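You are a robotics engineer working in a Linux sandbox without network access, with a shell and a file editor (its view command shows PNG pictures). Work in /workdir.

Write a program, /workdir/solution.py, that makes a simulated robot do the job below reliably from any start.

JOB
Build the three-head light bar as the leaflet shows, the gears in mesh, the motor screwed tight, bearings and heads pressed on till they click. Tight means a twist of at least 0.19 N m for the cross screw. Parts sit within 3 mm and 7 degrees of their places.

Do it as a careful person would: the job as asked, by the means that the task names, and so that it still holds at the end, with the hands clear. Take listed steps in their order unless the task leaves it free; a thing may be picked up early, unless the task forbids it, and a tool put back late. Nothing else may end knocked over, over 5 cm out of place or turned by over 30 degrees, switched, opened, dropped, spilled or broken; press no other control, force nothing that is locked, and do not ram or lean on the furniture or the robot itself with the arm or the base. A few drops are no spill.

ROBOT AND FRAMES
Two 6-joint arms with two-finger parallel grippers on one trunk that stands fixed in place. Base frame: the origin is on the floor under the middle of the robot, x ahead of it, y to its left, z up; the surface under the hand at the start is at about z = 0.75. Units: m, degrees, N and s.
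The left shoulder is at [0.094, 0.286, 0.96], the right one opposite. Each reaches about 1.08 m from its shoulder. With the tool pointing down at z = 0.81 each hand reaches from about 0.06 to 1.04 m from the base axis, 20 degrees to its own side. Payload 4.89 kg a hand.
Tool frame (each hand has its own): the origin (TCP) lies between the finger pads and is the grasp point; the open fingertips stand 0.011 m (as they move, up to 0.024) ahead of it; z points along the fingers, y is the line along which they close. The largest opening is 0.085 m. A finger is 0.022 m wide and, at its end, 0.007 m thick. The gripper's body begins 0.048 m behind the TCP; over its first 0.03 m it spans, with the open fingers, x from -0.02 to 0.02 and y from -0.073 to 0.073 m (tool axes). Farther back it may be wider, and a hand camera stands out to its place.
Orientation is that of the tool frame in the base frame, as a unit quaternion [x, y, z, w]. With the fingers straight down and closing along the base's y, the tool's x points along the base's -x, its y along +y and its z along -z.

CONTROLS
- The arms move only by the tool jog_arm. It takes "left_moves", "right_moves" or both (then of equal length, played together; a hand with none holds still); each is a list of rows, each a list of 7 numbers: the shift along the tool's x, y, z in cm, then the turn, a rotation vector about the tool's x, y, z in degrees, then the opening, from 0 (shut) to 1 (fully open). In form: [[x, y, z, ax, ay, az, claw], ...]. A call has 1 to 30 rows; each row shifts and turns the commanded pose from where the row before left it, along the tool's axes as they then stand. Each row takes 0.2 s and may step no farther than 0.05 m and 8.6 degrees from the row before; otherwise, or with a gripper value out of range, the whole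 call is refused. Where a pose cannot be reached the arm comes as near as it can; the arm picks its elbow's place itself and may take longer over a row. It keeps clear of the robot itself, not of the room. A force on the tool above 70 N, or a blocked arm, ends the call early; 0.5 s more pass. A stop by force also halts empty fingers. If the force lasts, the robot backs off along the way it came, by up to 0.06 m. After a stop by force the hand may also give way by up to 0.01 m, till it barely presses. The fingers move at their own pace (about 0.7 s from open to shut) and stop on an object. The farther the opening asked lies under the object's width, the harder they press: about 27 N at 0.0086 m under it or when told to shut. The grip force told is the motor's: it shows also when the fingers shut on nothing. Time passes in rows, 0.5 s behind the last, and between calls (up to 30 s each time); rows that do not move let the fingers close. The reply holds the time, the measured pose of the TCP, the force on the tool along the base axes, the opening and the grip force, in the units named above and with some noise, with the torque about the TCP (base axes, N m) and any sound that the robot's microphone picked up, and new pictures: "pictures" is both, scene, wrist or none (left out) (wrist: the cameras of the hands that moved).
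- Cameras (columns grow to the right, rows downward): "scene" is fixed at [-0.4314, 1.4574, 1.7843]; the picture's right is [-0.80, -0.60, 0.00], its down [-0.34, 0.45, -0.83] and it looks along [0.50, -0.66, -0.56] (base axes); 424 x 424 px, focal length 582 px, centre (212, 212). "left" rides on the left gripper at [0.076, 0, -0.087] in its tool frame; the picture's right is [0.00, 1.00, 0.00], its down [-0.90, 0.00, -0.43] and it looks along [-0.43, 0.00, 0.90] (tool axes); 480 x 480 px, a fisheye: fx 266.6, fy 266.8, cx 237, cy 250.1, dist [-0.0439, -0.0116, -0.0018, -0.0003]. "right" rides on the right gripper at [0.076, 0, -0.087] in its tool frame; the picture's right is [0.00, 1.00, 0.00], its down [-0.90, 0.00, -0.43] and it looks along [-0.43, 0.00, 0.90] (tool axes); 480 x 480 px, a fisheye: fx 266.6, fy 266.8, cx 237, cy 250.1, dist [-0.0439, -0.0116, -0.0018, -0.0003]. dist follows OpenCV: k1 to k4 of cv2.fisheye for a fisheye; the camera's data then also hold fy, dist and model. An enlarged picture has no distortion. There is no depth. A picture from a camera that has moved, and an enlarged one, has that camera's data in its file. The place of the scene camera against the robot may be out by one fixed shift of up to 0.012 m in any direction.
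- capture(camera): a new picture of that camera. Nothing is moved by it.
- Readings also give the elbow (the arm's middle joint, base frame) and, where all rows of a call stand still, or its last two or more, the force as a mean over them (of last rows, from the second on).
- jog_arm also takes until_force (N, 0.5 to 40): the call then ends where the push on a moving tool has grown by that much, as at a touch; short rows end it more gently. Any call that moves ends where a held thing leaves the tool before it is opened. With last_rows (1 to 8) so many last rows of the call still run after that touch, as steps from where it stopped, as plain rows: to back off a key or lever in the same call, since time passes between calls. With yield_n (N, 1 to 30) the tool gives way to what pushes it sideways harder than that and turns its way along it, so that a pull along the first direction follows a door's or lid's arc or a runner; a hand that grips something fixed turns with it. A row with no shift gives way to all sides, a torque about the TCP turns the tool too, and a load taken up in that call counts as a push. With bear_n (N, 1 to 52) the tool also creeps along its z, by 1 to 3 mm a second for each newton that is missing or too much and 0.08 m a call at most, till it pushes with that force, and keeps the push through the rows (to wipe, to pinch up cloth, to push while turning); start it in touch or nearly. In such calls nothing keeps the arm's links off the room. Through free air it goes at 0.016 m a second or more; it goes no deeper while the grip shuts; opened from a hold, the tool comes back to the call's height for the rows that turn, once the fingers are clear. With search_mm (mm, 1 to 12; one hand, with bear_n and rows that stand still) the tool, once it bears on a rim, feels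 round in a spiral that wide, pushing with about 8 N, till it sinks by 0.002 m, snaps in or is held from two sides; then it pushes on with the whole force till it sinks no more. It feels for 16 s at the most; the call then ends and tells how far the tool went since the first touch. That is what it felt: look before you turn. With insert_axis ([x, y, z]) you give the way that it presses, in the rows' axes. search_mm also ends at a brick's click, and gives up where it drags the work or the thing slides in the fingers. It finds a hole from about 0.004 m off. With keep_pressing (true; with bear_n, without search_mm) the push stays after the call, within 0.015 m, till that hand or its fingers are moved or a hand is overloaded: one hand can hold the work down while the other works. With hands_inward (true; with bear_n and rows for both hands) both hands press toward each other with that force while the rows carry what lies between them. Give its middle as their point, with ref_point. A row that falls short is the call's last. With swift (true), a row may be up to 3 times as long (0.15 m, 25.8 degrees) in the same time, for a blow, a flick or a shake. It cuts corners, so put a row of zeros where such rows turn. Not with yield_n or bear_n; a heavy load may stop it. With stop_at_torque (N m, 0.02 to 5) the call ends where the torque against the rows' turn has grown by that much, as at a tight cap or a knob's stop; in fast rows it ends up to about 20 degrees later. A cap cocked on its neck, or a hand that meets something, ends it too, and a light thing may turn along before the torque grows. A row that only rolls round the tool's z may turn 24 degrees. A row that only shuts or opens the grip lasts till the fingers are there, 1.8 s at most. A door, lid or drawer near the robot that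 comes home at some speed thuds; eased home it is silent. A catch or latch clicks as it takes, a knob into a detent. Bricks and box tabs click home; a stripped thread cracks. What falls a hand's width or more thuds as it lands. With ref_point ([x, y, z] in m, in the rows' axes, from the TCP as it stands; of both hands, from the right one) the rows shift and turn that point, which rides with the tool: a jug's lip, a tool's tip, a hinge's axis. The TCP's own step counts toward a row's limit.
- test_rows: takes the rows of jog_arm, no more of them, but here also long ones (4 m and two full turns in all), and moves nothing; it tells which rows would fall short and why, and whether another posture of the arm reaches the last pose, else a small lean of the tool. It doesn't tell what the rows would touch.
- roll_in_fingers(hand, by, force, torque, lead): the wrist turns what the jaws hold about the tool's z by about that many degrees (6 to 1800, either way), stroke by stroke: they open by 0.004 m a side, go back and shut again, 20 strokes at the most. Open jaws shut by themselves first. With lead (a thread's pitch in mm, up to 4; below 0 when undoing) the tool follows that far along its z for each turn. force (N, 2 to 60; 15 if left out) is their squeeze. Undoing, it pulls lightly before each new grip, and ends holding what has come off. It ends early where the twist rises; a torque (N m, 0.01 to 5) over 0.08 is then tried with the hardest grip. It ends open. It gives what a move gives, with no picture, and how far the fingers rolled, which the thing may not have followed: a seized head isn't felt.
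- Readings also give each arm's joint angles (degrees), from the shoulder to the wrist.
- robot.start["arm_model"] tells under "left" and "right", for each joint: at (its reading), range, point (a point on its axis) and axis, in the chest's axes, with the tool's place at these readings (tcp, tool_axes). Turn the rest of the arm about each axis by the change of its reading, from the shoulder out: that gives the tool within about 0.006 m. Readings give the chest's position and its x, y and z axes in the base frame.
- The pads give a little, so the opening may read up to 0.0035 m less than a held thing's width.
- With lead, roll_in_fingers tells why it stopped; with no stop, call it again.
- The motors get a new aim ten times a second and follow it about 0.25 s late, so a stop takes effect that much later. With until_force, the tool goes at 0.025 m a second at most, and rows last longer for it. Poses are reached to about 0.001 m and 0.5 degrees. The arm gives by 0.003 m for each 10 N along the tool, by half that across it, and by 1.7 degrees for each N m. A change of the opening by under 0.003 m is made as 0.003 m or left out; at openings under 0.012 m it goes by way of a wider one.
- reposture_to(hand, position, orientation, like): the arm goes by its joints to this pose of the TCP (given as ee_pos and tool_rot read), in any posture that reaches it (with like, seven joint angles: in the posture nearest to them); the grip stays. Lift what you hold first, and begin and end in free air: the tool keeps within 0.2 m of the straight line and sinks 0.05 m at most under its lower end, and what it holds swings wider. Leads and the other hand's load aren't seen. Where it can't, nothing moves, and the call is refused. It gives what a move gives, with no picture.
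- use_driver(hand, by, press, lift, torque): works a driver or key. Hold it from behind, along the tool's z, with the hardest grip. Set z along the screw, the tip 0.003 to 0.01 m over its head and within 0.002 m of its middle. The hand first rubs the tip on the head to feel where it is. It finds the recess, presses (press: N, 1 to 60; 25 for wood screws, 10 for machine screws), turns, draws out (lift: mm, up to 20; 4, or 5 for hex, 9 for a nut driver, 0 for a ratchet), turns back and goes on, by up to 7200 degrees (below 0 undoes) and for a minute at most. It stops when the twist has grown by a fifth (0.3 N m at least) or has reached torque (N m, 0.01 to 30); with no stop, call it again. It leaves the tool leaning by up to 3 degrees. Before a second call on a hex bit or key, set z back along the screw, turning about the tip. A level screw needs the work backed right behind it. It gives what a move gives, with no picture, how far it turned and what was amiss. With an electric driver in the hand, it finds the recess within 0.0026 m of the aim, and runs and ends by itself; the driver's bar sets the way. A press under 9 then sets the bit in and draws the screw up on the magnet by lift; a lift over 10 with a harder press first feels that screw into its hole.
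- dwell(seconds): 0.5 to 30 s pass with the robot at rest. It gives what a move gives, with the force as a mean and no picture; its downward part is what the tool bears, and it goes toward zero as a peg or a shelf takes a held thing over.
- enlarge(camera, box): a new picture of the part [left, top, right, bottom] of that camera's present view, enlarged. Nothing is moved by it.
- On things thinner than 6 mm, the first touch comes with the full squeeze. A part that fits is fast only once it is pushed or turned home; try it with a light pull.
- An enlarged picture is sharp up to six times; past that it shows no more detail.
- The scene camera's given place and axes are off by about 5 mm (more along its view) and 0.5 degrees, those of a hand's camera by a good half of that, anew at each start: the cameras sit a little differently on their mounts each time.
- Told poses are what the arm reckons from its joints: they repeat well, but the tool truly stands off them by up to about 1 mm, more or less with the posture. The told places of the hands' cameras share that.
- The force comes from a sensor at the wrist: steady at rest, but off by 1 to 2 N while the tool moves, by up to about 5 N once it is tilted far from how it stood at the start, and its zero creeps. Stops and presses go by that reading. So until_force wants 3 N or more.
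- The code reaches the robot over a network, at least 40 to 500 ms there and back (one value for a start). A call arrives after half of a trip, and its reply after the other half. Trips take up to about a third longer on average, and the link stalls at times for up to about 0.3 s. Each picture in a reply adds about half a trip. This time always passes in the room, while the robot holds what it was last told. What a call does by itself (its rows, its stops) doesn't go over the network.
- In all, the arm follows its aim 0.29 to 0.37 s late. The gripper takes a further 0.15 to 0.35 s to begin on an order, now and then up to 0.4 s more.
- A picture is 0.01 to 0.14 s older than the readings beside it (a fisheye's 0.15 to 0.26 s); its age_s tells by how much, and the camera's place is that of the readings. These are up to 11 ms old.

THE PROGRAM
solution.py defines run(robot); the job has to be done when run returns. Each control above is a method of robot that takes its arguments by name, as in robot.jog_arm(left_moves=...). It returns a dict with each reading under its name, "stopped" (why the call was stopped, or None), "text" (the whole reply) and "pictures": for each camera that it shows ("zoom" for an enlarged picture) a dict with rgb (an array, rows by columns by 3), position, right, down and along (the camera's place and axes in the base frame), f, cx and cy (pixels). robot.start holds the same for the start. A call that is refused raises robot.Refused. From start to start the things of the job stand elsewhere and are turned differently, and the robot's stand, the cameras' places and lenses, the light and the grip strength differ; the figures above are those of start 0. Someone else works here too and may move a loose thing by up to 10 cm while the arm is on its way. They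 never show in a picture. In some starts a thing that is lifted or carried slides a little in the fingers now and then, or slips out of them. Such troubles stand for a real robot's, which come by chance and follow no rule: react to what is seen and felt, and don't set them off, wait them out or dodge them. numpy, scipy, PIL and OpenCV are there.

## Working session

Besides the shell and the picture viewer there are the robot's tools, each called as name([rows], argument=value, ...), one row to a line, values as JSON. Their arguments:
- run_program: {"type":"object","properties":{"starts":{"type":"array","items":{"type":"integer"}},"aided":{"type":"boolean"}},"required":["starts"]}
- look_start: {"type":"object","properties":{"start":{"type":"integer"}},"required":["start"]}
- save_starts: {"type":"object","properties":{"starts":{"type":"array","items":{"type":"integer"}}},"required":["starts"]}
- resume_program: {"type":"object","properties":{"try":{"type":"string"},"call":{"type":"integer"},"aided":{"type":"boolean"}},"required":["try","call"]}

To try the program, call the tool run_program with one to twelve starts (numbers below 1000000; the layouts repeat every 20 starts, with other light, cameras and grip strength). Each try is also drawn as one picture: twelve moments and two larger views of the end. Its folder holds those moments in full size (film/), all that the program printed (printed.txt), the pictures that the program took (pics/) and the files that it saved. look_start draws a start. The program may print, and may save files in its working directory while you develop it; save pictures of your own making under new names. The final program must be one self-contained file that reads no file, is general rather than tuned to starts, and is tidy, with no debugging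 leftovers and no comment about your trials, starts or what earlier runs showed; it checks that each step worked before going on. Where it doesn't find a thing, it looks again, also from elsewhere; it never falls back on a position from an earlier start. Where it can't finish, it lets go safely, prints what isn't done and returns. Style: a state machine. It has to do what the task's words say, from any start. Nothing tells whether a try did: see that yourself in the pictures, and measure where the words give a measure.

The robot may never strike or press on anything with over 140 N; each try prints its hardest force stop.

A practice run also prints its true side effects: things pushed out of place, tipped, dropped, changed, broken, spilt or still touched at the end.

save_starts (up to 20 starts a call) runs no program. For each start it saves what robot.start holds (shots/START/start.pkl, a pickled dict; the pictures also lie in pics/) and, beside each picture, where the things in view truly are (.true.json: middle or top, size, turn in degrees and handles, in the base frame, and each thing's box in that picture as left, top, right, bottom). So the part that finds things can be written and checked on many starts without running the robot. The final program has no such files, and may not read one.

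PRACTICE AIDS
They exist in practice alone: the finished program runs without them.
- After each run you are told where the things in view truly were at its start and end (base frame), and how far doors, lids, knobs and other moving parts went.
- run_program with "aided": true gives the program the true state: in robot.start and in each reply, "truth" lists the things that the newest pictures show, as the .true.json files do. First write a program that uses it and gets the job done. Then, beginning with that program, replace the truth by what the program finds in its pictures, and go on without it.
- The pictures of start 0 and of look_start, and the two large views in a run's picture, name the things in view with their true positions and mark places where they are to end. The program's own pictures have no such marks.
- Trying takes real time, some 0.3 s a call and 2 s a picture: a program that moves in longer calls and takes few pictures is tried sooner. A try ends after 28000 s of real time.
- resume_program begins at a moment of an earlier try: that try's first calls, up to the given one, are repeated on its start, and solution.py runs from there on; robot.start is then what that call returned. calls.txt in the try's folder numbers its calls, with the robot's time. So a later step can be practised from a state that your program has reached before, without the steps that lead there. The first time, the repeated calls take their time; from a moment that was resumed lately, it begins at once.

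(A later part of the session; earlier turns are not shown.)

```bash
cd /workdir && cat src/30_fit.py src/50_arm.py
```

```text
# ---------------------------------------------------------------------------------------------
# Fitting a shape to the edges in pictures
# ---------------------------------------------------------------------------------------------

@dataclass
class Edges:
    points: np.ndarray      # on the shape, in its own frame
    pixels: np.ndarray
    normals: np.ndarray     # outward, in the picture
    cues: np.ndarray


def loop_edges(view, frame, loop, spacing):
    """Evenly spaced points round a closed loop, with their pixels and outward normals."""
    flat = np.clip(view.project(carry(frame, loop)), -4000, 4000)
    steps = np.roll(flat, -1, 0) - flat
    sizes = np.linalg.norm(steps, axis=1) + 1e-9
    ends = np.cumsum(sizes)
    count = int(np.clip(ends[-1] / spacing, 12, 1500))
    along = (np.arange(count) + 0.5) * ends[-1] / count
    side = np.searchsorted(ends, along)
    share = 1 - (ends[side] - along) / sizes[side]
    points = loop[side] + (np.roll(loop, -1, 0) - loop)[side] * share[:, None]
    sense = np.sign(np.sum(flat[:, 0] * steps[:, 1] - flat[:, 1] * steps[:, 0]))
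    normals = sense * steps[side][:, ::-1] * (1, -1) / sizes[side, None]
    return points, view.project(carry(frame, points)), normals


def expected_edges(view, shape, frame, spacing=4.0):
    """The edges of a shape that should show in a view."""
    solids = shape.at(frame)
    blank = np.zeros_like(view.hidden)
    hidden = cv2.dilate(view.hidden, np.ones((7, 7), np.uint8))
    hidden[:4] = hidden[-4:] = hidden[:, :4] = hidden[:, -4:] = 1
    loops = []
    if shape.outline is not None:
        body = view.fill(blank.copy(), solids)
        for own, placed in zip(shape.solids, solids):
            order = cv2.convexHull(view.project(placed).astype(np.float32), returnPoints=False)
            loops.append((Mark(own[order[:, 0]], shape.outline), body))
    eye = carry(inverse(frame), view.eye)
    covers = {}
    for mark in shape.marks:
        level = mark.loop[0, 2]
        if eye[2] - level > 0.2 * length(eye - mark.loop.mean(0)):
            if level not in covers:
                covers[level] = view.fill(blank.copy(), [placed for own, placed in zip(shape.solids, solids)
                                                         if own[:, 2].min() > level - 0.5 * MM])
            loops.append((mark, covers[level]))
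    found = [(np.zeros((0, 3)), np.zeros((0, 2)), np.zeros((0, 2)), np.zeros((0, 3)))]
    for mark, cover in loops:
        points, pixels, normals = loop_edges(view, frame, mark.loop, spacing)
        free = ((sample(hidden, pixels, cv2.INTER_NEAREST, 1) == 0)
                & (sample(cover, pixels + 2 * normals, cv2.INTER_NEAREST) == 0))
        if mark.side:
            free &= mark.side * (unit(points - mark.loop.mean(0)) * unit(eye - points)).sum(1) > 0.12
        found.append((points[free], pixels[free], normals[free], np.tile(mark.cue, (free.sum(), 1))))
    return Edges(*map(np.vstack, zip(*found)))


def contrast(step, cues):
    """How strongly colour steps (edge, place, channel) answer to their edges' cues."""
    wanted = np.einsum("epc,ec->ep", step, cues)
    return np.where(cues.any(1)[:, None], wanted, np.linalg.norm(step, axis=2))


def find_edges(image, edges, reach):
    """For each expected edge: how far out the picture's edge lies (pixels), and how strong it is."""
    reach = int(np.ceil(reach))
    offsets = np.arange(-reach - 2, reach + 3)
    profile = sample(image, edges.pixels[:, None] + edges.normals[:, None] * offsets[None, :, None])
    strength = contrast(profile[:, :-2] - profile[:, 2:], edges.cues)
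    before, here, after = strength[:, :-2], strength[:, 1:-1], strength[:, 2:]
    offsets = offsets[2:-2]
    peaks = np.where((here >= before) & (here > after), np.maximum(here, 0), 0)
    best = np.arange(len(here)), (np.sqrt(peaks) * np.exp(-0.7 * (offsets / reach) ** 2)).argmax(1)
    bend = np.minimum(before[best] - 2 * here[best] + after[best], -1e-6)
    return offsets[best[1]] + np.clip((before[best] - after[best]) / (2 * bend), -0.5, 0.5), peaks[best]


def slide(view, shape, frame, reach, normal=UP):
    """Slides a shape within a plane to where the picture agrees best. Returns (score, frame)."""
    edges = expected_edges(view, shape, frame, spacing=7.0)
    if len(edges.points) < 12:
        return 0.0, frame
    middle = carry(frame, edges.points.mean(0))
    scale = view.pixels_per_metre(middle)
    count = int(np.clip(reach * scale / 2.5, 2, 22))
    stride = max(reach * scale / count, 1.5)
    image = view.smooth(0.5 * stride)
    plane = np.linalg.svd(np.atleast_2d(normal))[2][1:]
    grid = np.linspace(-reach, reach, 2 * count + 1)
    moves = np.stack(np.meshgrid(grid, grid), -1).reshape(-1, 2) @ plane
    moves = moves[np.linalg.norm(moves, axis=1) <= reach * 1.01]
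    some = slice(None, None, 1 + len(edges.points) // 250)
    pixels = view.project(carry(frame, edges.points[some])[:, None] + moves)
    across = stride * edges.normals[some, None]
    step = sample(image, pixels - across) - sample(image, pixels + across)
    inside = np.abs(pixels - view.size / 2).max(2) < view.size / 2 - stride - 1
    scores = (np.clip(contrast(step, edges.cues[some]) / 40, 0, 1) * inside).mean(0)
    return float(scores.max()), shifted(frame, moves[scores.argmax()])


@dataclass
class Fit:
    frame: np.ndarray
    match: float            # share of the expected edges that the pictures show
    step: np.ndarray        # the fitted numbers


def fit_edges(views, shape, arrange, spread, reaches):
    """Robust least squares. arrange(step) gives the shape's frame and those of the cameras;
    spread says how far each number of the step is expected to stray from zero."""
    images = [view.smooth(1.0) for view in views]
    spread = np.asarray(spread, float)
    step = np.zeros(len(spread))

    def place(trial):
        frame, cameras = arrange(trial)
        for view, camera in zip(views, cameras):
            view.frame = camera
        return frame

    def observe(reach):
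        frame, seen = place(step), []
        for view, image in zip(views, images):
            edges = expected_edges(view, shape, frame)
            if len(edges.points):
                span = max(reach * view.pixels_per_metre(carry(frame, edges.points.mean(0))), 2.0)
                seen.append((view, edges, span, *find_edges(image, edges, span)))
        return seen

    def misses(trial, seen):
        frame = place(trial)
        return np.concatenate([((view.project(carry(frame, e.points)) - e.pixels) * e.normals).sum(1) - offset
                               for view, e, _, offset, _ in seen])

    for reach in reaches:
        seen = observe(reach)
        if not seen:
            return Fit(place(step), 0.0, step)
        trust = np.concatenate([np.clip((strength - 4) / 25, 0, 1) for *_, strength in seen])
        spans = np.concatenate([np.full(len(offset), span) for _, _, span, offset, _ in seen])
        miss = misses(step, seen)
        slopes = np.array([(misses(step + 1e-5 * axis, seen) - miss) / 1e-5 for axis in np.eye(len(step))]).T
        change = np.zeros(len(step))
        for width in (1.0, 0.5, 0.3, 0.25, 0.25):
            weight = 0.15 * trust / (1 + ((miss + slopes @ change) / (width * spans)) ** 2) ** 2
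            normal = slopes.T @ (weight[:, None] * slopes) + np.diag(spread ** -2.0)
            change = -np.linalg.solve(normal, slopes.T @ (weight * miss) + step / spread ** 2)
        step = step + change
    hits = [(np.abs(offset) < max(1.3, span / 2)) & (strength > 7)
            for _, _, span, offset, strength in observe(0.6 * MM)]
    return Fit(place(step), float(np.concatenate(hits).mean()) if hits else 0.0, step)


def fit_pose(views, shape, frame, shift_mm, turn_deg, reach=2 * MM, pivot=None):
    """Refines a shape's frame; shift_mm and turn_deg say how far off it may be along each axis."""
    pivot = shape.middle if pivot is None else pivot
    cameras = [view.frame for view in views]
    spread = np.r_[np.multiply(shift_mm, MM), np.radians(turn_deg)]
    reaches = [*np.geomspace(reach, 0.5 * MM, 4), 0.4 * MM]
    return fit_edges(views, shape, lambda step: (nudged(frame, step, pivot), cameras), spread, reaches)


# ---------------------------------------------------------------------------------------------
# One arm with its gripper and camera
# ---------------------------------------------------------------------------------------------

FLIP = np.diag([-1.0, 1.0, -1.0])       # between the tool's axes and the hand frame's
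CAMERA_AT = np.array([-0.0764, 0.0, 0.087])
WIDEST = 0.085
CALL_ROWS = 30


class Trouble(Exception):
    """A step did not go as planned."""


class Arm:
    def __init__(self, robot, side):
        self.robot, self.side = robot, side
        self.read(robot.start)
        self.aim = self.frame.copy()
        self.opening = min(self.width, WIDEST)
        self.lens = robot.start["pictures"][side]
        self.told_mount = inverse(self.frame) @ View.told_frame(self.lens)
        self.mount_error = np.eye(4)
        self.calibrated = False
        self.sightings = []
        self._take_model(robot.start["arm_model"][side], np.array(robot.start["chest position"]))

    def _take_model(self, model, chest):
        points, across = np.array(model["point"]), np.array(model["axis"][1])
        links = np.diff(points[[1, 3, 4]], axis=0)
        self.base = chest + points[0]
        self.span = np.linalg.norm(links - np.outer(links @ across, across), axis=1).sum()
        self.side_offset = (points[6] - points[0]) @ across
        self.wrist_link = abs((points[6] - points[5]) @ model["axis"][5])
        self.hand_length = abs((points[5] - model["tcp"]) @ model["axis"][6])

    def read(self, reply):
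        self.reply = reply
        self.frame = pose(reply[self.side + "_ee_pos"])
        self.frame[:3, :3] = Rotation.from_quat(reply[self.side + "_tool_rot"]).as_matrix() @ FLIP
        self.force = np.array(reply.get(self.side + "_mean force", reply[self.side + "_wrist_force"]))
        self.width = reply[self.side + "_grip_width"]
        return reply

    # -- moving

    def row(self, start, end):
        step = inverse(start) @ end
        turn = Rotation.from_matrix(step[:3, :3]).as_rotvec(degrees=True)
        return [*(100 * FLIP @ step[:3, 3]).tolist(), *(FLIP @ turn).tolist(), float(self.opening / WIDEST)]

    def rows(self, frames, stride):
        """Rows that lead from the present aim through the frames, no longer than the stride."""
        marks = [self.aim]
        for end in frames:
            start = marks[-1]
            move = np.r_[end[:3, 3] - start[:3, 3], Rotation.from_matrix(end[:3, :3] @ start[:3, :3].T).as_rotvec()]
            count = int(np.ceil(max(length(move[:3]) / stride, np.degrees(length(move[3:])) / 8.4, 1)))
            marks += [nudged(start, move * k / count) for k in range(1, count + 1)]
        return [self.row(a, b) for a, b in zip(marks, marks[1:])]

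    def follow(self, frames, stride=0.045, rest=0, **options):
        """Moves through the frames. Without force options, a stop or a shortfall is trouble."""
        rows = self.rows([*frames, *[frames[-1]] * rest], stride)
        self.aim = frames[-1].copy()
        for first in range(0, len(rows), CALL_ROWS):
            moves = {self.side + "_moves": rows[first:first + CALL_ROWS]}
            reply = self.read(self.robot.jog_arm(**moves, **options))
            if reply["stopped"] or options:
                self.anchor()
                if not options:
                    raise Trouble(f"the {self.side} arm stopped: {reply['stopped']}")
                break
        if rest >= 2:
            self.anchor()
        return reply

    def anchor(self):
        """Takes the aim from the readings, allowing for how far the arm gives under its load."""
        self.aim = shifted(self.frame, -self.force * (0.15, 0.15, 0.3) * MM * (length(self.force) > 3))

    def settle(self, frame, within=0.35 * MM, stride=0.02):
        """Goes to a frame nearby and corrects what the readings say is missing."""
        for _ in range(3):
            self.follow([frame], stride, rest=3)
            if apart(self.frame, frame) < within:
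                break

    def set_opening(self, opening, rest=0):
        self.opening = float(np.clip(opening, 0, WIDEST))
        return self.follow([self.aim], rest=rest)

    # -- looking

    @property
    def mount(self):
        return self.told_mount @ self.mount_error

    def _view(self, picture):
        """The told places of camera and TCP differ by a lever on the hand and by a fixed shift,
        which is taken out so that what is seen lies in the arm's own coordinates."""
        told = View.told_frame(picture)
        self.sightings.append((np.c_[self.frame[:3, :3], np.eye(3)], told[:3, 3] - self.frame[:3, 3]))
        terms, offsets = map(np.concatenate, zip(*self.sightings, (np.eye(3, 6), CAMERA_AT)))
        drift = np.linalg.lstsq(terms, offsets, rcond=None)[0][3:]
        view = View(picture, shifted(told, -drift) @ self.mount_error)
        return view.hide(hand_shape(self.width).at(self.frame)[:-2])

    def wide_view(self):
        return self._view(self.robot.capture(camera=self.side)["pictures"][self.side])

    def close_view(self, points, margin):
        """An enlarged picture that shows the points with a margin round them."""
        camera = View(self.lens, self.frame @ self.mount)
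        points = np.atleast_2d(points)
        pixels = camera.project(points)
        extra = margin * camera.pixels_per_metre(points.mean(0))
        low = np.clip(pixels.min(0) - extra, (95, 45), (355, 400))
        high = np.clip(pixels.max(0) + extra, low + 30, (385, 430))
        reply = self.robot.enlarge(camera=self.side, box=[int(round(v)) for v in (*low, *high)])
        return self._view(reply["pictures"]["zoom"])
```

```bash
cd /workdir && cat exp_common.py exp1.py devlog.py dev.py show.sh mont.py; echo ------; cat tmp/ortho.py; echo -----; cat tmp/t8.py; echo ----; cat tmp/ov.py
```

```text
def go(A,F,z=0.90,rest=3):
    A.follow([shifted(A.aim,[0,0,max(0,z-A.aim[2,3])]),pose((A.aim[:3,3]+F[:3,3])/2*[1,1,0]+[0,0,max(z,F[2,3])],(yaw_of(A.aim)+yaw_of(F))/2),shifted(F,[0,0,max(0,z-F[2,3])]),F],rest=rest)
def pick(A,name,shape,xy,pyaw,period,width,tipz,hyaw,rel=None,z=0.90):
    P=pose([*xy,BENCH_Z],pyaw)
    A.opening=min(WIDEST,width+0.03)
    gz=tipz+finger_reach(width)
    go(A,pose([*xy,BENCH_Z+shape.height+0.055],hyaw),z)
    v=A.close_view(carry(P,shape.middle),shape.reach+0.012)
    sc,P=max((slide(v,shape,P@pose(yaw=a),0.012) for a in np.linspace(-.5,.5,8 if period else 1,endpoint=False)*min(period,20)),key=lambda r:r[0])
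    f=fit_pose([v],shape,P,(3,3,0.3),(0.01,0.01,4 if period else 0.01)); P=f.frame
    keep(v,name+'_look',A,part=P)
    print(name,'look',round(f.match,2),(P[:3,3]*1000).round(1),round(yaw_of(P),1))
    if period: 
        P=P@pose(yaw=period*round((hyaw+rel-yaw_of(P))/period)); hyaw=yaw_of(P)-rel
    G=pose([*P[:2,3],BENCH_Z+gz],hyaw)
    A.opening=width+0.012
    A.settle(shifted(G,[0,0,shape.height-tipz+0.005])); A.follow([G],stride=0.015,rest=2); rep(A,' down')
    A.set_opening(0,rest=2); rep(A,' grip')
    held=inverse(A.frame)@P; held[1,3]=0
    A.follow([shifted(A.aim,[0,0,0.03])],stride=0.015)
    return held
def place(A,name,shape,held,ch,T,period,gap=0.012,z=0.90,margin=0.062):
    F=pose((ch@T)[:3,3],yaw_of(ch@T)-(yaw_of(held) if period else 0))@pose(-held[:3,3])
    go(A,shifted(F,[0,0,gap]),z,rest=4); rep(A,' hover')
    P=A.frame@held
    v=A.close_view(carry(P,shape.middle),shape.reach+0.005)
    f=fit_pose([v],shape,P,(1,1,0.4),(1,1,3 if period else .01)); 
    Q=slide(v,shape,P,0.012,A.frame[:3,1])[1]
    f2=fit_pose([v],shape,Q,(4,4,4),(3,3,3 if period else .01))
    print(' free',round(f2.match,2),((inverse(A.frame)@f2.frame)[:3,3]*1000).round(2),np.degrees((inverse(A.frame)@f2.frame)[:2,2]).round(2))
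    if f2.match>f.match+0.2: f=f2
    keep(v,name+'_held',A,part=f.frame,prior=P)
    h2=inverse(A.frame)@f.frame
    print(' held',round(f.match,2),(held[:3,3]*1000).round(2),(h2[:3,3]*1000).round(2),'axis',np.degrees(h2[:2,2]).round(2),'yaw',round(yaw_of(held),1),round(yaw_of(h2),1))
    v=A.close_view((ch@T)[:3,3],margin); v.hide(shape.at(f.frame))
    for s,t in DONE: v.hide(s.at(ch@t))
    g=fit_pose([v],CHASSIS,ch,(1,1,0.5),(0.1,0.1,.3),pivot=T[:3,3]); 
    keep(v,name+'_site',A,part=f.frame,ch=g.frame)
    print(' site',round(g.match,2),(g.step*1000).round(2))
    W=g.frame@T
    if not period: W=pose(W[:3,3],yaw_of(f.frame))
    F=W@inverse(h2) if tilt_of(h2)>1 else pose(W[:3,3],yaw_of(W))@inverse(pose(h2[:3,3],yaw_of(h2)))
    DONE.append((shape,T))
    return F,g.frame
DONE=[]
def left(A,F): print('   left',((A.frame-F)[:3,3]*1000).round(2))
def seat(A,F,above,fo=5):
    A.settle(shifted(F,[0,0,above+0.003])); rep(A,' above')
    A.follow([shifted(A.aim,[0,0,-above-0.008])],stride=0.002,until_force=fo); rep(A,f' push{fo}'); left(A,F)
    if A.frame[2,3]-F[2,3]>0.003:
        A.follow([A.aim],rest=2,bear_n=8,search_mm=3); rep(A,' search'); left(A,F)
def release(A,width,name,ch,T):
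    A.set_opening(width+0.012,rest=2); rep(A,' open')
    A.follow([shifted(A.aim,[0,0,0.05])],stride=0.02,rest=3); rep(A,' up')
    keep(A.close_view((ch@T)[:3,3]+[0,0,0.01],0.06),name+'_done',A,ch=ch)
def press(A,width,rise,op,forces):
    A.set_opening(width+0.01,rest=2); A.follow([shifted(A.aim,[0,0,rise+0.005])],rest=2); A.set_opening(op,rest=2)
    A.follow([shifted(A.aim,[0,0,-0.012])],stride=0.002,until_force=4); rep(A,' touch')
    for fo in forces if A.reply["stopped"] else ():
        o=A.follow([A.aim],rest=4,bear_n=fo); rep(A,f' bear{fo}')
        if 'heard' in o: break
    A.follow([shifted(A.frame,[0,0,0.005])],rest=2)
def left_arm(robot):
    L=Arm(robot,'left')
    L.mount_error=nudged(np.eye(4),np.array([-0.97,0.34,-3.1,-0.7,3.1,-3.35])*MM)
    return L
def run(robot):
    resume_fix(robot)
    L=left_arm(robot); R=Arm(robot,'right'); R.follow([pose([.4,-.55,1.05],0)],rest=2)
    ch=pose([0.5640,0.2560,BENCH_Z],-89.25)
    for k,(xy,hy) in enumerate((([.422,-.107],0),([.549,-.04],-10),([.619,-.252],-30))):
        n=f'head{k}'; T=pose([SEATS_X[k]*MM,0,0.095],90)
        held=pick(L,n,HEAD,xy,0,0,0.046,0.019,hy,z=1.03)
        DONE[:]=[(MOTOR,pose([MOTOR_X*MM,0,0.045]))]+[(SPINDLE,pose([x*MM,0,0.035])) for x in SEATS_X]+[(IDLER,pose([x*MM,0,0.045])) for x in IDLERS_X]
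        F,ch=place(L,n,HEAD,held,ch,T,0,gap=0.04,z=1.03,margin=0.075)
        seat(L,F,0.010); o={}
        if k==0:
            for fo in (8,12,16,20):
                o=L.follow([L.aim],rest=3,bear_n=fo); rep(L,f' gripbear{fo}'); left(L,F)
                if 'heard' in o: break
            L.follow([L.frame],rest=2)
        if 'heard' not in o: press(L,0.046,0.023,0.036,(10,14,18,22,26,30,34))
        release(L,0.046,n,ch,T)
    for k,(xy,py,hy) in enumerate((([.718,.29],-57,33),([.67,.175],2,92))):
        n=f'block{k}'; T=pose([ENDS_X[k]*MM,0,0.007],0)
        go(L,pose([*xy,0.95],hy),1.03); tr=[t for t in robot.capture(camera='left')['truth'] if t['name']=='end block']
        t=min(tr,key=lambda t:length(np.array(t['centre'][:2])-xy)); print(t); xy=t['centre'][:2]; py=t['yaw']
        held=pick(L,n,BLOCK,xy,py,180,0.0194,0.016,hy,rel=-90,z=0.95)
        F,ch=place(L,n,BLOCK,held,ch,T,1,gap=0.035,z=1.03,margin=0.075)
        seat(L,F,0.027); press(L,0.0194,0.022,0.012,(10,16,22)); release(L,0.0194,n,ch,T)
    L.follow([pose([.5,.25,1.0],0),pose([.42,.25,.88],0,-35)],rest=4); keep(L.close_view(carry(ch,[0,0,.06]),0.2),'final',L)


# ---- development only ----
import pickle as _pk, time as _time
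def _extra(o):
    return [l for l in o['text'].split('\n') if not l.startswith(('left_','right_','chest','time_s','left joints allow','right joints allow','taken')) and 'has an f, cx' not in l]
def rep(A,tag=''):
    o=A.reply
    print(f"{tag:14s} t{o['time_s']:.0f} {A.side[0]} p",(A.frame[:3,3]*1000).round(1),'aim-p',((A.aim-A.frame)[:3,3]*1000).round(1),'F',A.force,'T',o[A.side+'_ft_torque'],'w',A.width,'g',o[A.side+'_finger_force'],_extra(o) or '')
def keep(view,name,A=None,**kw):
    from PIL import Image
    P=dict(view.picture); P.update(kw); P['frame']=view.frame
    if A: P.update(hand=A.frame,width=A.width,told_mount=A.told_mount,mount_error=A.mount_error)
    _pk.dump(P,open(name+'.pkl','wb')); Image.fromarray(P['rgb']).save(name+'.png')
    return view
def resume_fix(robot):
    S=robot.start
    print('resume keys',[k for k in S if not k.startswith(('left','right'))],list(S.get('pictures',{})))
    for side in ('left','right'):
        if side not in S.setdefault('pictures',{}): S['pictures'][side]=robot.capture(camera=side)['pictures'][side]
    if 'arm_model' not in S: Arm._take_model=lambda *a:None
import glob,pickle,json,sys,time
from PIL import Image
for _f in sorted(glob.glob('/workdir/src/[1-8]*.py')): exec(compile(open(_f).read(),_f,'exec'))
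np.set_printoptions(precision=3,suppress=True,linewidth=170)
def load(f): return pickle.load(open(f,'rb'))
def overlay(view,shape,frame,k=2,im=None,gamma=0.7):
    if im is None:
        im=cv2.resize(view.picture['rgb'],None,fx=k,fy=k,interpolation=cv2.INTER_CUBIC); im=(255*(im/255)**gamma).astype(np.uint8)
        c,_=cv2.findContours(cv2.resize(view.hidden,None,fx=k,fy=k),cv2.RETR_LIST,cv2.CHAIN_APPROX_SIMPLE); cv2.drawContours(im,c,-1,(0,200,255),1)
    e=expected_edges(view,shape,frame)
    for p in e.pixels: cv2.circle(im,tuple(np.round(((p+0.5)*k-0.5)*16).astype(int)),12,(255,0,255),-1,cv2.LINE_AA,4)
    return im
def sheet(ims,cols,out='/workdir/tmp/a.png',size=None):
    ims=[cv2.resize(i,(size,size),interpolation=cv2.INTER_AREA) if size else i for i in ims]
    while len(ims)%cols: ims.append(np.zeros_like(ims[0]))
    Image.fromarray(np.vstack([np.hstack(ims[i:i+cols]) for i in range(0,len(ims),cols)])).save(out)
def per_mark(views,shape,frames):
    """median outward offset (mm) of every mark and the outline"""
    for name,sh in [('outline',Shape(shape.solids,shape.outline))]+[(f'r{np.linalg.norm((m.loop-m.loop.mean(0))[0])/MM:.1f} z{m.loop[0,2]/MM:.1f} s{m.side}',Shape(shape.solids,None,[m])) for m in shape.marks]:
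        out=[]
        for v,F in zip(views,frames):
            e=expected_edges(v,sh,F)
            if not len(e.points): out.append('   -   '); continue
            s=v.pixels_per_metre(carry(F,e.points.mean(0))); o,st=find_edges(v.smooth(1),e,max(2,.7*MM*s)); m=st>7
            out.append(f'{np.median(o[m])/s/MM if m.any() else 0:+.2f}/{np.median(st):2.0f}')
        print(f'{name:18s}',' '.join(out))
def vload(f):
    P=load(f if f.endswith('pkl') else f'/workdir/runs/{f}.pkl'); v=View(P,P['frame'])
    if 'hand' in P: v.hide(hand_shape(P['width']).at(P['hand'])[:-2])
    return v
sed -e 's/the force on the tool changed by as much as was asked; the commanded pose now lies on the row.s line, as far along as the tool got/TOUCH/' -e 's/ T \[[^]]*\]//' $1/printed.txt | grep -v -e '^ up' -e '^ open' -e '^ down' -e '^ hover' -e '^ above' -e '^ grip' | tr -s ' ' | sed -e 's/aim-p .0. 0. 0.. //' -e 's/..stopped in row . *[0-9]* (left hand): //'
import sys,numpy as np,cv2
from PIL import Image
# usage: mont.py out cols rot size files...
out=sys.argv[1]; cols=int(sys.argv[2]); rot=int(sys.argv[3]); sz=int(sys.argv[4]); fs=sys.argv[5:]
ims=[]
for f in fs:
    a=np.array(Image.open(f).convert('RGB'))
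    if rot: a=a[::-1,::-1]
    a=cv2.resize(a,(sz,sz),interpolation=cv2.INTER_CUBIC if sz>a.shape[0] else cv2.INTER_AREA).copy()
    cv2.putText(a,f.split('/')[-1][:-4],(3,14),0,0.5,(255,255,0),1)
    ims.append(a)
while len(ims)%cols: ims.append(np.zeros_like(ims[0]))
Image.fromarray(np.vstack([np.hstack(ims[i:i+cols]) for i in range(0,len(ims),cols)])).save(out)
------
exec(open('/workdir/dev.py').read())
def mosaic(views,x0,x1,y0,y1,z,res=0.001):
    X,Y=np.meshgrid(np.arange(x1,x0,-res),np.arange(y1,y0,-res),indexing='ij'); P=np.dstack([X,Y,np.full(X.shape,z)])
    best=np.full(X.shape,9.); out=np.zeros(X.shape+(3,),np.uint8)
    for v in views:
        px=v.project(P); d=np.hypot(X-v.eye[0],Y-v.eye[1]); ok=(sample(v.hidden,px,cv2.INTER_NEAREST,1)==0)&(d<best)
        out[ok]=sample(v.picture['rgb'],px)[ok]; best[ok]=d[ok]
    return out
def sviews(s):
    vs=[]
    for P in load(f'/workdir/runs/006_start{s}/survey.pkl'):
        F=pose(P['tp']); F[:3,:3]=Rotation.from_quat(P['tq']).as_matrix()@FLIP
        vs.append(View(P).hide(hand_shape(.085).at(F)[:-2]))
    return vs
if __name__=='__main__':
    ims=[]
    for s in map(int,sys.argv[1:]):
        vs=sviews(s); e=np.array([v.eye for v in vs]); x0=e[:,0].min()-0.08; yc=e[:,1].mean(); print(s,x0+.62,yc+.66)
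        ims.append(mosaic(vs,x0,x0+.62,yc-.66,yc+.66,0.765)[:620,:1320])
    Image.fromarray(np.vstack(ims)).save('/workdir/tmp/a.png')
-----
exec(open('/workdir/tmp/ortho.py').read().split("if __name__")[0])
def feats(v):
    rgb=v.smooth(0.7)+4
    r,g,b=np.moveaxis(rgb,2,0)
    m=((g>1.22*r)&(g>1.03*b)&(g>45)&(v.hidden==0)).astype(np.float32)
    med=np.median(rgb[m>0],axis=0)
    lvl=(cv2.GaussianBlur(g*m,(0,0),25)+0.02*med[1])/(cv2.GaussianBlur(m,(0,0),25)+0.02)
    return np.dstack([np.log(g/lvl),np.log(r/g*med[1]/med[0]),np.log(b/g*med[1]/med[2])]).astype(np.float32),med
probe={'short bar chassis':[('plate',ring(30,33,(18,0))),('flange',ring(4,7,(175,0))),('brass',ring(6.3,45,(69.5,0)))],'geared spindle':[('spindle',ring(18,18))],'idler gear':[('idler',ring(15,8))],'motor sleeve':[('sleeve',ring(6,24))],'end block':[('block',ring(5,36))],'drive motor':[('motor',ring(14,45))],'ball bearing':[('red',ring(9.3,12))],'beam head':[('lens',ring(12,39))]}
out={}
for s in range(10):
    vs=sviews(s); T={}
    for f in glob.glob(f'shots/{s}/pics/*.true.json'):
        d=json.load(open(f))
        for t in d.get('things',[]): T[tuple(t['centre'])]=t
    F=[feats(v) for v in vs]; print(s,F[0][1],F[1][1],F[9][1])
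    for t in T.values():
        P=pose([*t['centre'][:2],t['foot_top_z'][0]],t['yaw'])
        k=np.argmin([length(v.eye-P[:3,3]) for v in vs])
        if t['name']=='ball bearing': P=slide(vs[k],BEARING,P,0.008)[1]
        for n,pts in probe.get(t['name'],[]): out.setdefault(n,[]).append(np.median(sample(F[k][0],vs[k].project(carry(P,pts))),0))
for n,a in out.items(): a=np.array(a); print(f'{n:8s}',len(a),'L',np.percentile(a[:,0],[0,10,50,90,100]).round(2),'a',np.percentile(a[:,1],[0,10,50,90,100]).round(2),'b',np.percentile(a[:,2],[0,10,50,90,100]).round(2))
----
exec(open('/workdir/dev.py').read())
# usage: ov.py cols size rundir names...
import re
ims=[]
for n in sys.argv[4:]:
    P=load(f'{sys.argv[3]}/{n}.pkl'); v=View(P,P['frame'])
    if 'hand' in P: v.hide(hand_shape(P['width']).at(P['hand'])[:-2])
    sh=globals().get(re.match('[a-z]*',n).group().upper())
    im=None
    if 'part' in P: im=overlay(v,sh,P['part']); v.hide(sh.at(P['part']))
    if 'ch' in P: im=overlay(v,CHASSIS,P['ch'],im=im)
    if im is None: im=cv2.resize(P['rgb'],(960,960))
    im=im[::-1,::-1].copy(); cv2.putText(im,n,(5,35),0,1.2,(255,255,0),2); ims.append(im)
sheet(ims,int(sys.argv[1]),size=int(sys.argv[2]))
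```

```bash
cd /workdir && ls runs; for r in 008 010 012 013; do echo "=== $r"; awk '/^def run|^def calibrate/{p=1} p' runs/${r}_start0/solution.py | head -120; done
```

```text
002_start0
003_start0
004_start0
005_start0
006_start0
006_start1
006_start2
006_start3
006_start4
006_start5
006_start6
006_start7
006_start8
006_start9
007_start0
008_start0
009_start0
010_start0
011_start0
012_start0
013_start0
014_start0
=== 008
def calibrate(A,ch):
    views=[]
    c=carry(ch,[0.018,0,0.13]); y0=yaw_of(ch)
    for yaw,off in ((y0+90-110,0),(y0+90,0),(y0+90+110,0),(y0+90,-0.11)):
        F=shifted(pose(c,yaw),ch[:3,0]*off)
        A.follow([F],rest=4)
        views.append(A.close_view(shifted(F,[0,0,-0.095])[:3,3]-0.02*F[:3,0],0.075))
    fr=[]
    for v in views:
        f=slide(v,CHASSIS,ch,0.012)[1]; f=fit_pose([v],CHASSIS,f,(5,5,4),(0.5,0.5,2),reach=3*MM); fr.append(f.frame)
        print('cal view',f.match,(f.frame[:3,3]*1000).round(2),round(yaw_of(f.frame),2))
    cams=[v.frame for v in views]
    def arrange(s):
        e=nudged(np.eye(4),s[6:]); return nudged(ch,s[:6]),[c@e for c in cams]
    from scipy.optimize import least_squares
    pts=box((-60,60),(-50,50),(33,))
    spread=np.array([.02,.02,.0004,.001,.001,.1,.004,.004,.004,.008,.008,.008])
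    def res(s):
        f,cs=arrange(s)
        return np.r_[np.concatenate([(carry(c2@inverse(c1)@g,pts)-carry(f,pts)).ravel() for c1,c2,g in zip(cams,cs,fr)])/0.0005,s/spread]
    s0=least_squares(res,np.zeros(12),x_scale=spread).x
    fit=fit_edges(views,CHASSIS,lambda s:arrange(s+s0),spread,[1.5*MM,1*MM,.6*MM,.5*MM])
    print('cal',fit.match,(s0*1000).round(2),((s0+fit.step)*1000).round(2))
    A.mount_error=nudged(np.eye(4),(s0+fit.step)[6:])
    for k,v in enumerate(views): keep(v,f'cal_{A.side}{k}',A,ch=fit.frame)
    return fit.frame
def go(A,F,z=0.90,rest=3):
    A.follow([shifted(A.aim,[0,0,max(0,z-A.aim[2,3])]),pose((A.aim[:3,3]+F[:3,3])/2*[1,1,0]+[0,0,max(z,F[2,3])],(yaw_of(A.aim)+yaw_of(F))/2),shifted(F,[0,0,max(0,z-F[2,3])]),F],rest=rest)
def pick(A,name,shape,xy,pyaw,period,width,tipz,hyaw,rel=None,z=0.90):
    P=pose([*xy,BENCH_Z],pyaw)
    A.opening=min(WIDEST,width+0.03)
    gz=tipz+finger_reach(width)
    go(A,pose([*xy,BENCH_Z+shape.height+0.055],hyaw),z)
    v=A.close_view(carry(P,shape.middle),shape.reach+0.008)
    sc,P=slide(v,shape,P,0.006)
    if period:
        best=max((slide(v,shape,P@pose(yaw=a),0.002) for a in np.linspace(-.5,.5,8,endpoint=False)*min(period,20)),key=lambda r:r[0]); P=best[1]
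    f=fit_pose([v],shape,P,(3,3,0.3),(0.01,0.01,4 if period else 0.01)); P=f.frame
    keep(v,name+'_look',A,part=P)
    print(name,'look',round(f.match,2),(P[:3,3]*1000).round(1),round(yaw_of(P),1))
    if period: 
        P=P@pose(yaw=period*round((hyaw+rel-yaw_of(P))/period)); hyaw=yaw_of(P)-rel
    G=pose([*P[:2,3],BENCH_Z+gz],hyaw)
    A.opening=width+0.012
    A.follow([shifted(G,[0,0,shape.height-tipz+0.008])],rest=1); A.follow([G],stride=0.015,rest=2); rep(A,' down')
    A.set_opening(0,rest=2); rep(A,' grip')
    held=inverse(A.frame)@P; held[1,3]=0
    A.follow([shifted(G,[0,0,0.03])],stride=0.015)
    return held
def place(A,name,shape,held,ch,T,period,gap=0.012,z=0.90,margin=0.062):
    F=ch@T@inverse(held)
    if not period: F=pose(F[:3,3],0)
    F=pose((ch@T)[:3,3],yaw_of(ch@T)-(yaw_of(held) if period else 0))@pose(-held[:3,3])
    go(A,shifted(F,[0,0,gap]),z,rest=4); rep(A,' hover')
    P=A.frame@held
    v=A.close_view(carry(P,shape.middle),shape.reach+0.003)
    f=fit_pose([v],shape,P,(1,1,0.4),(1,1,3 if period else .01)); 
    keep(v,name+'_held',A,part=f.frame,prior=P)
    h2=inverse(A.frame)@f.frame
    print(' held',round(f.match,2),(held[:3,3]*1000).round(2),(h2[:3,3]*1000).round(2),'axis',np.degrees(h2[:2,2]).round(2),'yaw',round(yaw_of(held),1),round(yaw_of(h2),1))
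    v=A.close_view((ch@T)[:3,3],margin); v.hide(shape.at(f.frame))
    g=fit_pose([v],CHASSIS,ch,(3,3,0.7),(0.1,0.1,1),pivot=T[:3,3]); 
    keep(v,name+'_site',A,part=f.frame,ch=g.frame)
    print(' site',round(g.match,2),(g.step*1000).round(2))
    d=(g.frame@T)[:3,3]-f.frame[:3,3]
    print(' corr',(d*1000).round(2))
    return shifted(A.aim,d),g.frame
def seat(A,F,above,force,name):
    A.follow([shifted(F,[0,0,above+0.003])],rest=2); rep(A,' above')
    for k,fo in enumerate(force):
        A.follow([shifted(F,[0,0,-0.002-0.0003*fo])],stride=0.002,until_force=fo); rep(A,f' push{fo}'); print('   left',round((A.frame[2,3]-F[2,3])*1000,2))
        A.read(A.robot.dwell(seconds=0.5)); rep(A,'  dwell'); A.anchor()
def release(A,width,name,ch,T):
    A.set_opening(width+0.012,rest=1); rep(A,' open')
    A.follow([shifted(A.aim,[0,0,0.05])],stride=0.02,rest=2); rep(A,' up')
    keep(A.close_view((ch@T)[:3,3]+[0,0,0.01],0.05),name+'_done',A,ch=ch)
def run(robot):
    L=Arm(robot,'left')
    ch=pose([0.563,0.255,BENCH_Z],-89)
    ch=calibrate(L,ch)
    for k,xy in enumerate(([.498,.58],[.735,.533],[.642,.726])):
        n=f'bearing{k}'; T=pose([SEATS_X[k]*MM,0,0.033],90)
        held=pick(L,n,BEARING,xy,0,0,0.026,0.0052,0)
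        F,ch=place(L,n,BEARING,held,ch,T,0,gap=0.016)
        seat(L,F,0.004,[(5,25),(30,),(4,5,5,5,5,5)][k],n); release(L,0.026,n,ch,T)
    for k,xy in enumerate(([.439,.401],[.42,.533],[.81,.548])):
        n=f'spindle{k}'; T=pose([SEATS_X[k]*MM,0,0.035],0)
        held=pick(L,n,SPINDLE,xy,0,360/22,0.0208,0.036,0,rel=-90,z=0.93)
        F,ch=place(L,n,SPINDLE,held,ch,T,1,gap=0.018,z=0.93)
        seat(L,F,0.010,[(5,10),(6,),(6,)][k],n); release(L,0.0208,n,ch,T)
=== 010
def run(robot):
    L=left_arm(robot)
    ch=pose([0.5637,0.256,BENCH_Z],-89.3)
    for k,xy in enumerate(([.498,.58],[.735,.533],[.642,.726])):
        n=f'bearing{k}'; T=pose([SEATS_X[k]*MM,0,0.033],90)
        held=pick(L,n,BEARING,xy,0,0,0.026,0.0055,0)
        F,ch=place(L,n,BEARING,held,ch,T,0,gap=0.016)
        seat(L,F,0.004); press(L,0.026,0.007,0.013,(16,20,24,28,32)); release(L,0.026,n,ch,T)
    for k,xy in enumerate(([.439,.401],[.42,.533],[.81,.548])):
        n=f'spindle{k}'; T=pose([SEATS_X[k]*MM,0,0.035],0)
        held=pick(L,n,SPINDLE,xy,0,360/22,0.0208,0.030,0,rel=-90,z=0.93)
        F,ch=place(L,n,SPINDLE,held,ch,T,1,gap=0.024,z=0.95)
        seat(L,F,0.010); release(L,0.0208,n,ch,T)
    for k,xy in enumerate(([.707,.381],[.747,.138])):
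        n=f'idler{k}'; T=pose([IDLERS_X[k]*MM,0,0.045],10)
        held=pick(L,n,IDLER,xy,0,20,0.0206,0.0095,0,rel=10,z=0.93)
        F,ch=place(L,n,IDLER,held,ch,T,1,gap=0.034,z=0.93)
        seat(L,F,0.022); release(L,0.0206,n,ch,T)
    for k,xy in enumerate(([.444,.2],[.758,.065])):
        n=f'sleeve{k}'; T=pose([POSTS[k][0]*MM,POSTS[k][1]*MM,0.033],90)
        held=pick(L,n,SLEEVE,xy,0,0,0.0161,0.008,-20*k,z=0.93)
        F,ch=place(L,n,SLEEVE,held,ch,T,0,gap=0.043,z=0.93)
        seat(L,F,0.031); release(L,0.0161,n,ch,T)
    n='motor'; T=pose([MOTOR_X*MM,0,0.045],0)
    held=pick(L,n,MOTOR,[.465,.729],23,180,0.042,0.023,23,rel=0,z=0.93)
    F,ch=place(L,n,MOTOR,held,ch,T,1,gap=0.022,z=0.93,margin=0.075)
    seat(L,F,0.009); release(L,0.042,n,ch,T)
=== 012
def run(robot):
    resume_fix(robot)
    L=left_arm(robot); R=Arm(robot,'right'); R.mount_error=nudged(np.eye(4),np.array([0.13,0.9,-1.3,8.6,-2.6,-1.7])*MM)
    ch=pose([0.5640,0.2560,BENCH_Z],-89.25); R.follow([pose([.4,-.55,1.05],0)],rest=2)
    DONE.extend([(MOTOR,pose([MOTOR_X*MM,0,0.045])),(SPINDLE,pose([-.085,0,0.035]))]+[(SLEEVE,pose([x*MM,y*MM,0.033])) for x,y in POSTS])
    for k,(xy,hy) in enumerate((([0.6805,0.0857],-90),([0.645,-0.1063],75))):
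        n=f'screw{k}'; T=pose([POSTS[k][0]*MM,POSTS[k][1]*MM,0.0634],90)
        held=pick(L,n,SCREW,xy,0,0,0.0107,0.0125,hy,z=1.03)
        held=pose(held[:3,3],0 if k==0 else 178)
        if k: L.follow([shifted(L.aim,[0,0,0.2]),pose([.6,.2,1.03],90),pose([.6,.38,1.0],170)]); T=pose(T[:3,3],-100); held=pose(held[:3,3],0)
        F,ch=place(L,n,SCREW,held,ch,T,0.0001,gap=0.012,z=0.93,margin=0.05)
        L.settle(shifted(F,[0,0,0.003])); rep(L,' above')
        keep(L.close_view(carry(ch@T,[0,0,.008]),0.015),n+'_above',L)
        L.follow([shifted(L.aim,[0,0,-0.015])],stride=0.001,until_force=3); rep(L,' push'); left(L,F)
        keep(L.close_view(carry(ch@T,[0,0,.008]),0.015),n+'_in',L)
        L.follow([L.aim],rest=3,bear_n=5); rep(L,' bear'); left(L,F)
        if k:
            L.follow([L.aim@pose(yaw=-25)],bear_n=5); rep(L,' turn'); left(L,F)
        L.follow([L.frame],rest=2); rep(L,' ease')
        L.set_opening(0.02,rest=2); rep(L,' open')
        L.follow([shifted(L.aim,[0,0,0.03])],stride=0.02,rest=3)
        keep(L.close_view(carry(ch@T,[0,0,.008]),0.015),n+'_done',L)
    D=pose([.668,-.023,.75]); L.opening=0.06; vs=[]
    for yaw in (-20,-110):
        go(L,pose([.668,-.023,0.99],yaw)@pose([-0.03,0,0]),1.0,rest=4)
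        vs.append(L.close_view([[.668,-.023,.82],[.668,-.023,.95]],0.03))
    D=slide(vs[0],HANDLE,D,0.012)[1]; f=fit_pose(vs,HANDLE,D,(5,5,5),(2,2,.01),reach=4*MM); D=f.frame
    print('driver',f.match,D[:3,3],D[:3,2])
    for k,v in enumerate(vs): keep(v,f'handle_look{k}',None,part=D)
    G=D@pose([0,0,0.168],-110-yaw_of(D))
    L.settle(G@pose([0,0,0.06])); L.opening=0.045; L.settle(G); L.set_opening(0,rest=2); rep(L,'driver grip')
    held=inverse(L.frame)@D
    L.follow([L.aim@pose([0,0,0.09])],stride=0.01,rest=2); rep(L,'driver up')
    L.follow([pose(L.aim[:3,3],-110)],rest=3)
    keep(L.close_view(carry(L.frame@held,[[0,0,0.0],[0,0,0.19]]),0.02),'handle_own0',L,part=L.frame@held)
    keep(L.close_view(carry(L.frame@held,[[0,0,0.0],[0,0,0.06]]),0.01),'handle_own1',L,part=L.frame@held)
    L.follow([pose([.55,.0,1.03],-110),pose([.5,.08,0.96],-90)],rest=3)
    keep(L.close_view(carry(L.frame@held,[[0,0,0.0],[0,0,0.06]]),0.01),'handle_own2',L,part=L.frame@held)
    R.follow([pose([.5,-.2,1.0],90),pose([.5,-.1,0.87],90,-55)],rest=4)
    for k,yaw in enumerate((-90,0)):
        L.follow([pose([.5,.08,0.96],yaw)],rest=3)
        keep(R.close_view(carry(L.frame@held,[[0,0,0.0],[0,0,0.2]]),0.02),f'handle_side{k}',None,part=L.frame@held,other=L.frame)
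        keep(R.close_view(carry(L.frame@held,[0,0,0.02]),0.02),f'handle_tip{k}',None,part=L.frame@held,other=L.frame)
    R.follow([pose([.5,-.25,1.0],90),pose([.45,-.4,1.0],0)])
    print('held',held.round(5).tolist())
    L.follow([pose([.5,.1,1.05],0)],rest=3)
=== 013
def run(robot):
    resume_fix(robot)
    L=left_arm(robot)
    ch=pose([0.5630,0.2560,BENCH_Z],-89.25)
    L.opening=0
    held=pose([0,0,-.1676])
    for k,yaw in ((0,0),(1,90)):
        S=ch@pose([POSTS[k][0]*MM,POSTS[k][1]*MM,0.0564])
        go(L,pose(carry(S,[0,0,.0182+.025+.163]),yaw),1.07,rest=4)
        held=tip_fit(L,held,f'handle_at{k}')
        v=L.close_view(carry(S,SCREW.middle),0.02); S=slide(v,SCREW,S,0.004)[1]
        f=fit_pose([v],SCREW,S,(2,2,.3),(.01,.01,.01)); keep(v,f'screw_at{k}',L,part=f.frame); print('screw',f.match,f.frame[:3,3]); S=f.frame
        F=pose(carry(S,[0,0,.0182+.005]),yaw)@pose(-carry(held,[0,0,.005]))
        L.settle(F); rep(L,'aimed')
        for it in range(5):
            o=L.read(robot.use_driver(hand='left',by=3600,press=10,lift=4,torque=(0.3,0.45)[k])); rep(L,'drive'); print({q:o[q] for q in o if not q.startswith(('left','right','chest','text','truth','pict'))},'tilt',tilt_of(L.frame),'yaw',yaw_of(L.frame)); L.anchor()
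            keep(L.close_view(carry(S,SCREW.middle),0.02),f'drive{k}_{it}',L)
            if o['stopped']: break
        L.follow([shifted(L.aim,[0,0,0.03])],stride=0.01,rest=3); rep(L,'out')
        held=tip_fit(L,held,f'handle_after{k}')
        L.follow([pose(L.aim[:3,3],yaw)],rest=3)
        keep(L.close_view(carry(S,SCREW.middle),0.02),f'drive{k}_done',L)
    H=np.array([.6695,-.0184,.82])
    go(L,pose(H+[0,0,.163+.025],-110),1.07,rest=4)
    held=tip_fit(L,held,'handle_back')
    HOLE=Shape([turned((5,0),(5,70))],None,[(ring(5,70),DARK)])
    v=L.close_view(H,0.065); P=slide(v,HOLE,pose([*H[:2],.75]),0.008)[1]; f=fit_pose([v],HOLE,P,(2,2,.3),(.01,.01,.01)); print('hole',f.match,f.frame[:3,3]); keep(v,'stand',L)
    F=pose(carry(f.frame,[0,0,.005]),-110)@pose(-carry(held,[0,0,.005]))
    seat(L,F,0.066)
    L.set_opening(0.05,rest=2); rep(L,'let go'); L.follow([shifted(L.aim,[0,0,0.09])],stride=0.02,rest=2)
    for k,(xy,hy) in enumerate((([.422,-.107],0),([.549,-.04],-10),([.619,-.252],-30))):
        n=f'head{k}'; T=pose([SEATS_X[k]*MM,0,0.095],90)
        held=pick(L,n,HEAD,xy,0,0,0.046,0.014,hy,z=1.03)
        DONE[:]=[(MOTOR,pose([MOTOR_X*MM,0,0.045]))]+[(SPINDLE,pose([x*MM,0,0.035])) for x in SEATS_X]+[(IDLER,pose([x*MM,0,0.045])) for x in IDLERS_X]
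        F,ch=place(L,n,HEAD,held,ch,T,0,gap=0.03,z=1.03,margin=0.075)
        seat(L,F,0.010); press(L,0.046,0.028,0.03,(10,14,18,22,26,30,34)); release(L,0.046,n,ch,T)
    for k,(xy,py,hy) in enumerate((([.718,.29],-57,33),([.737,.161],-7,83))):
        n=f'block{k}'; T=pose([ENDS_X[k]*MM,0,0.007],0)
        held=pick(L,n,BLOCK,xy,py,180,0.0194,0.020,hy,rel=-90,z=1.03)
        F,ch=place(L,n,BLOCK,held,ch,T,1,gap=0.035,z=1.03,margin=0.075)
        seat(L,F,0.027); press(L,0.0194,0.016,0.012,(10,16,22)); release(L,0.0194,n,ch,T)
```

```bash
cd /workdir && python3 tmp/ortho.py 0 3
```

```text
0 0.9389 0.9038333333333334
3 0.9883 0.7006277777777778
```

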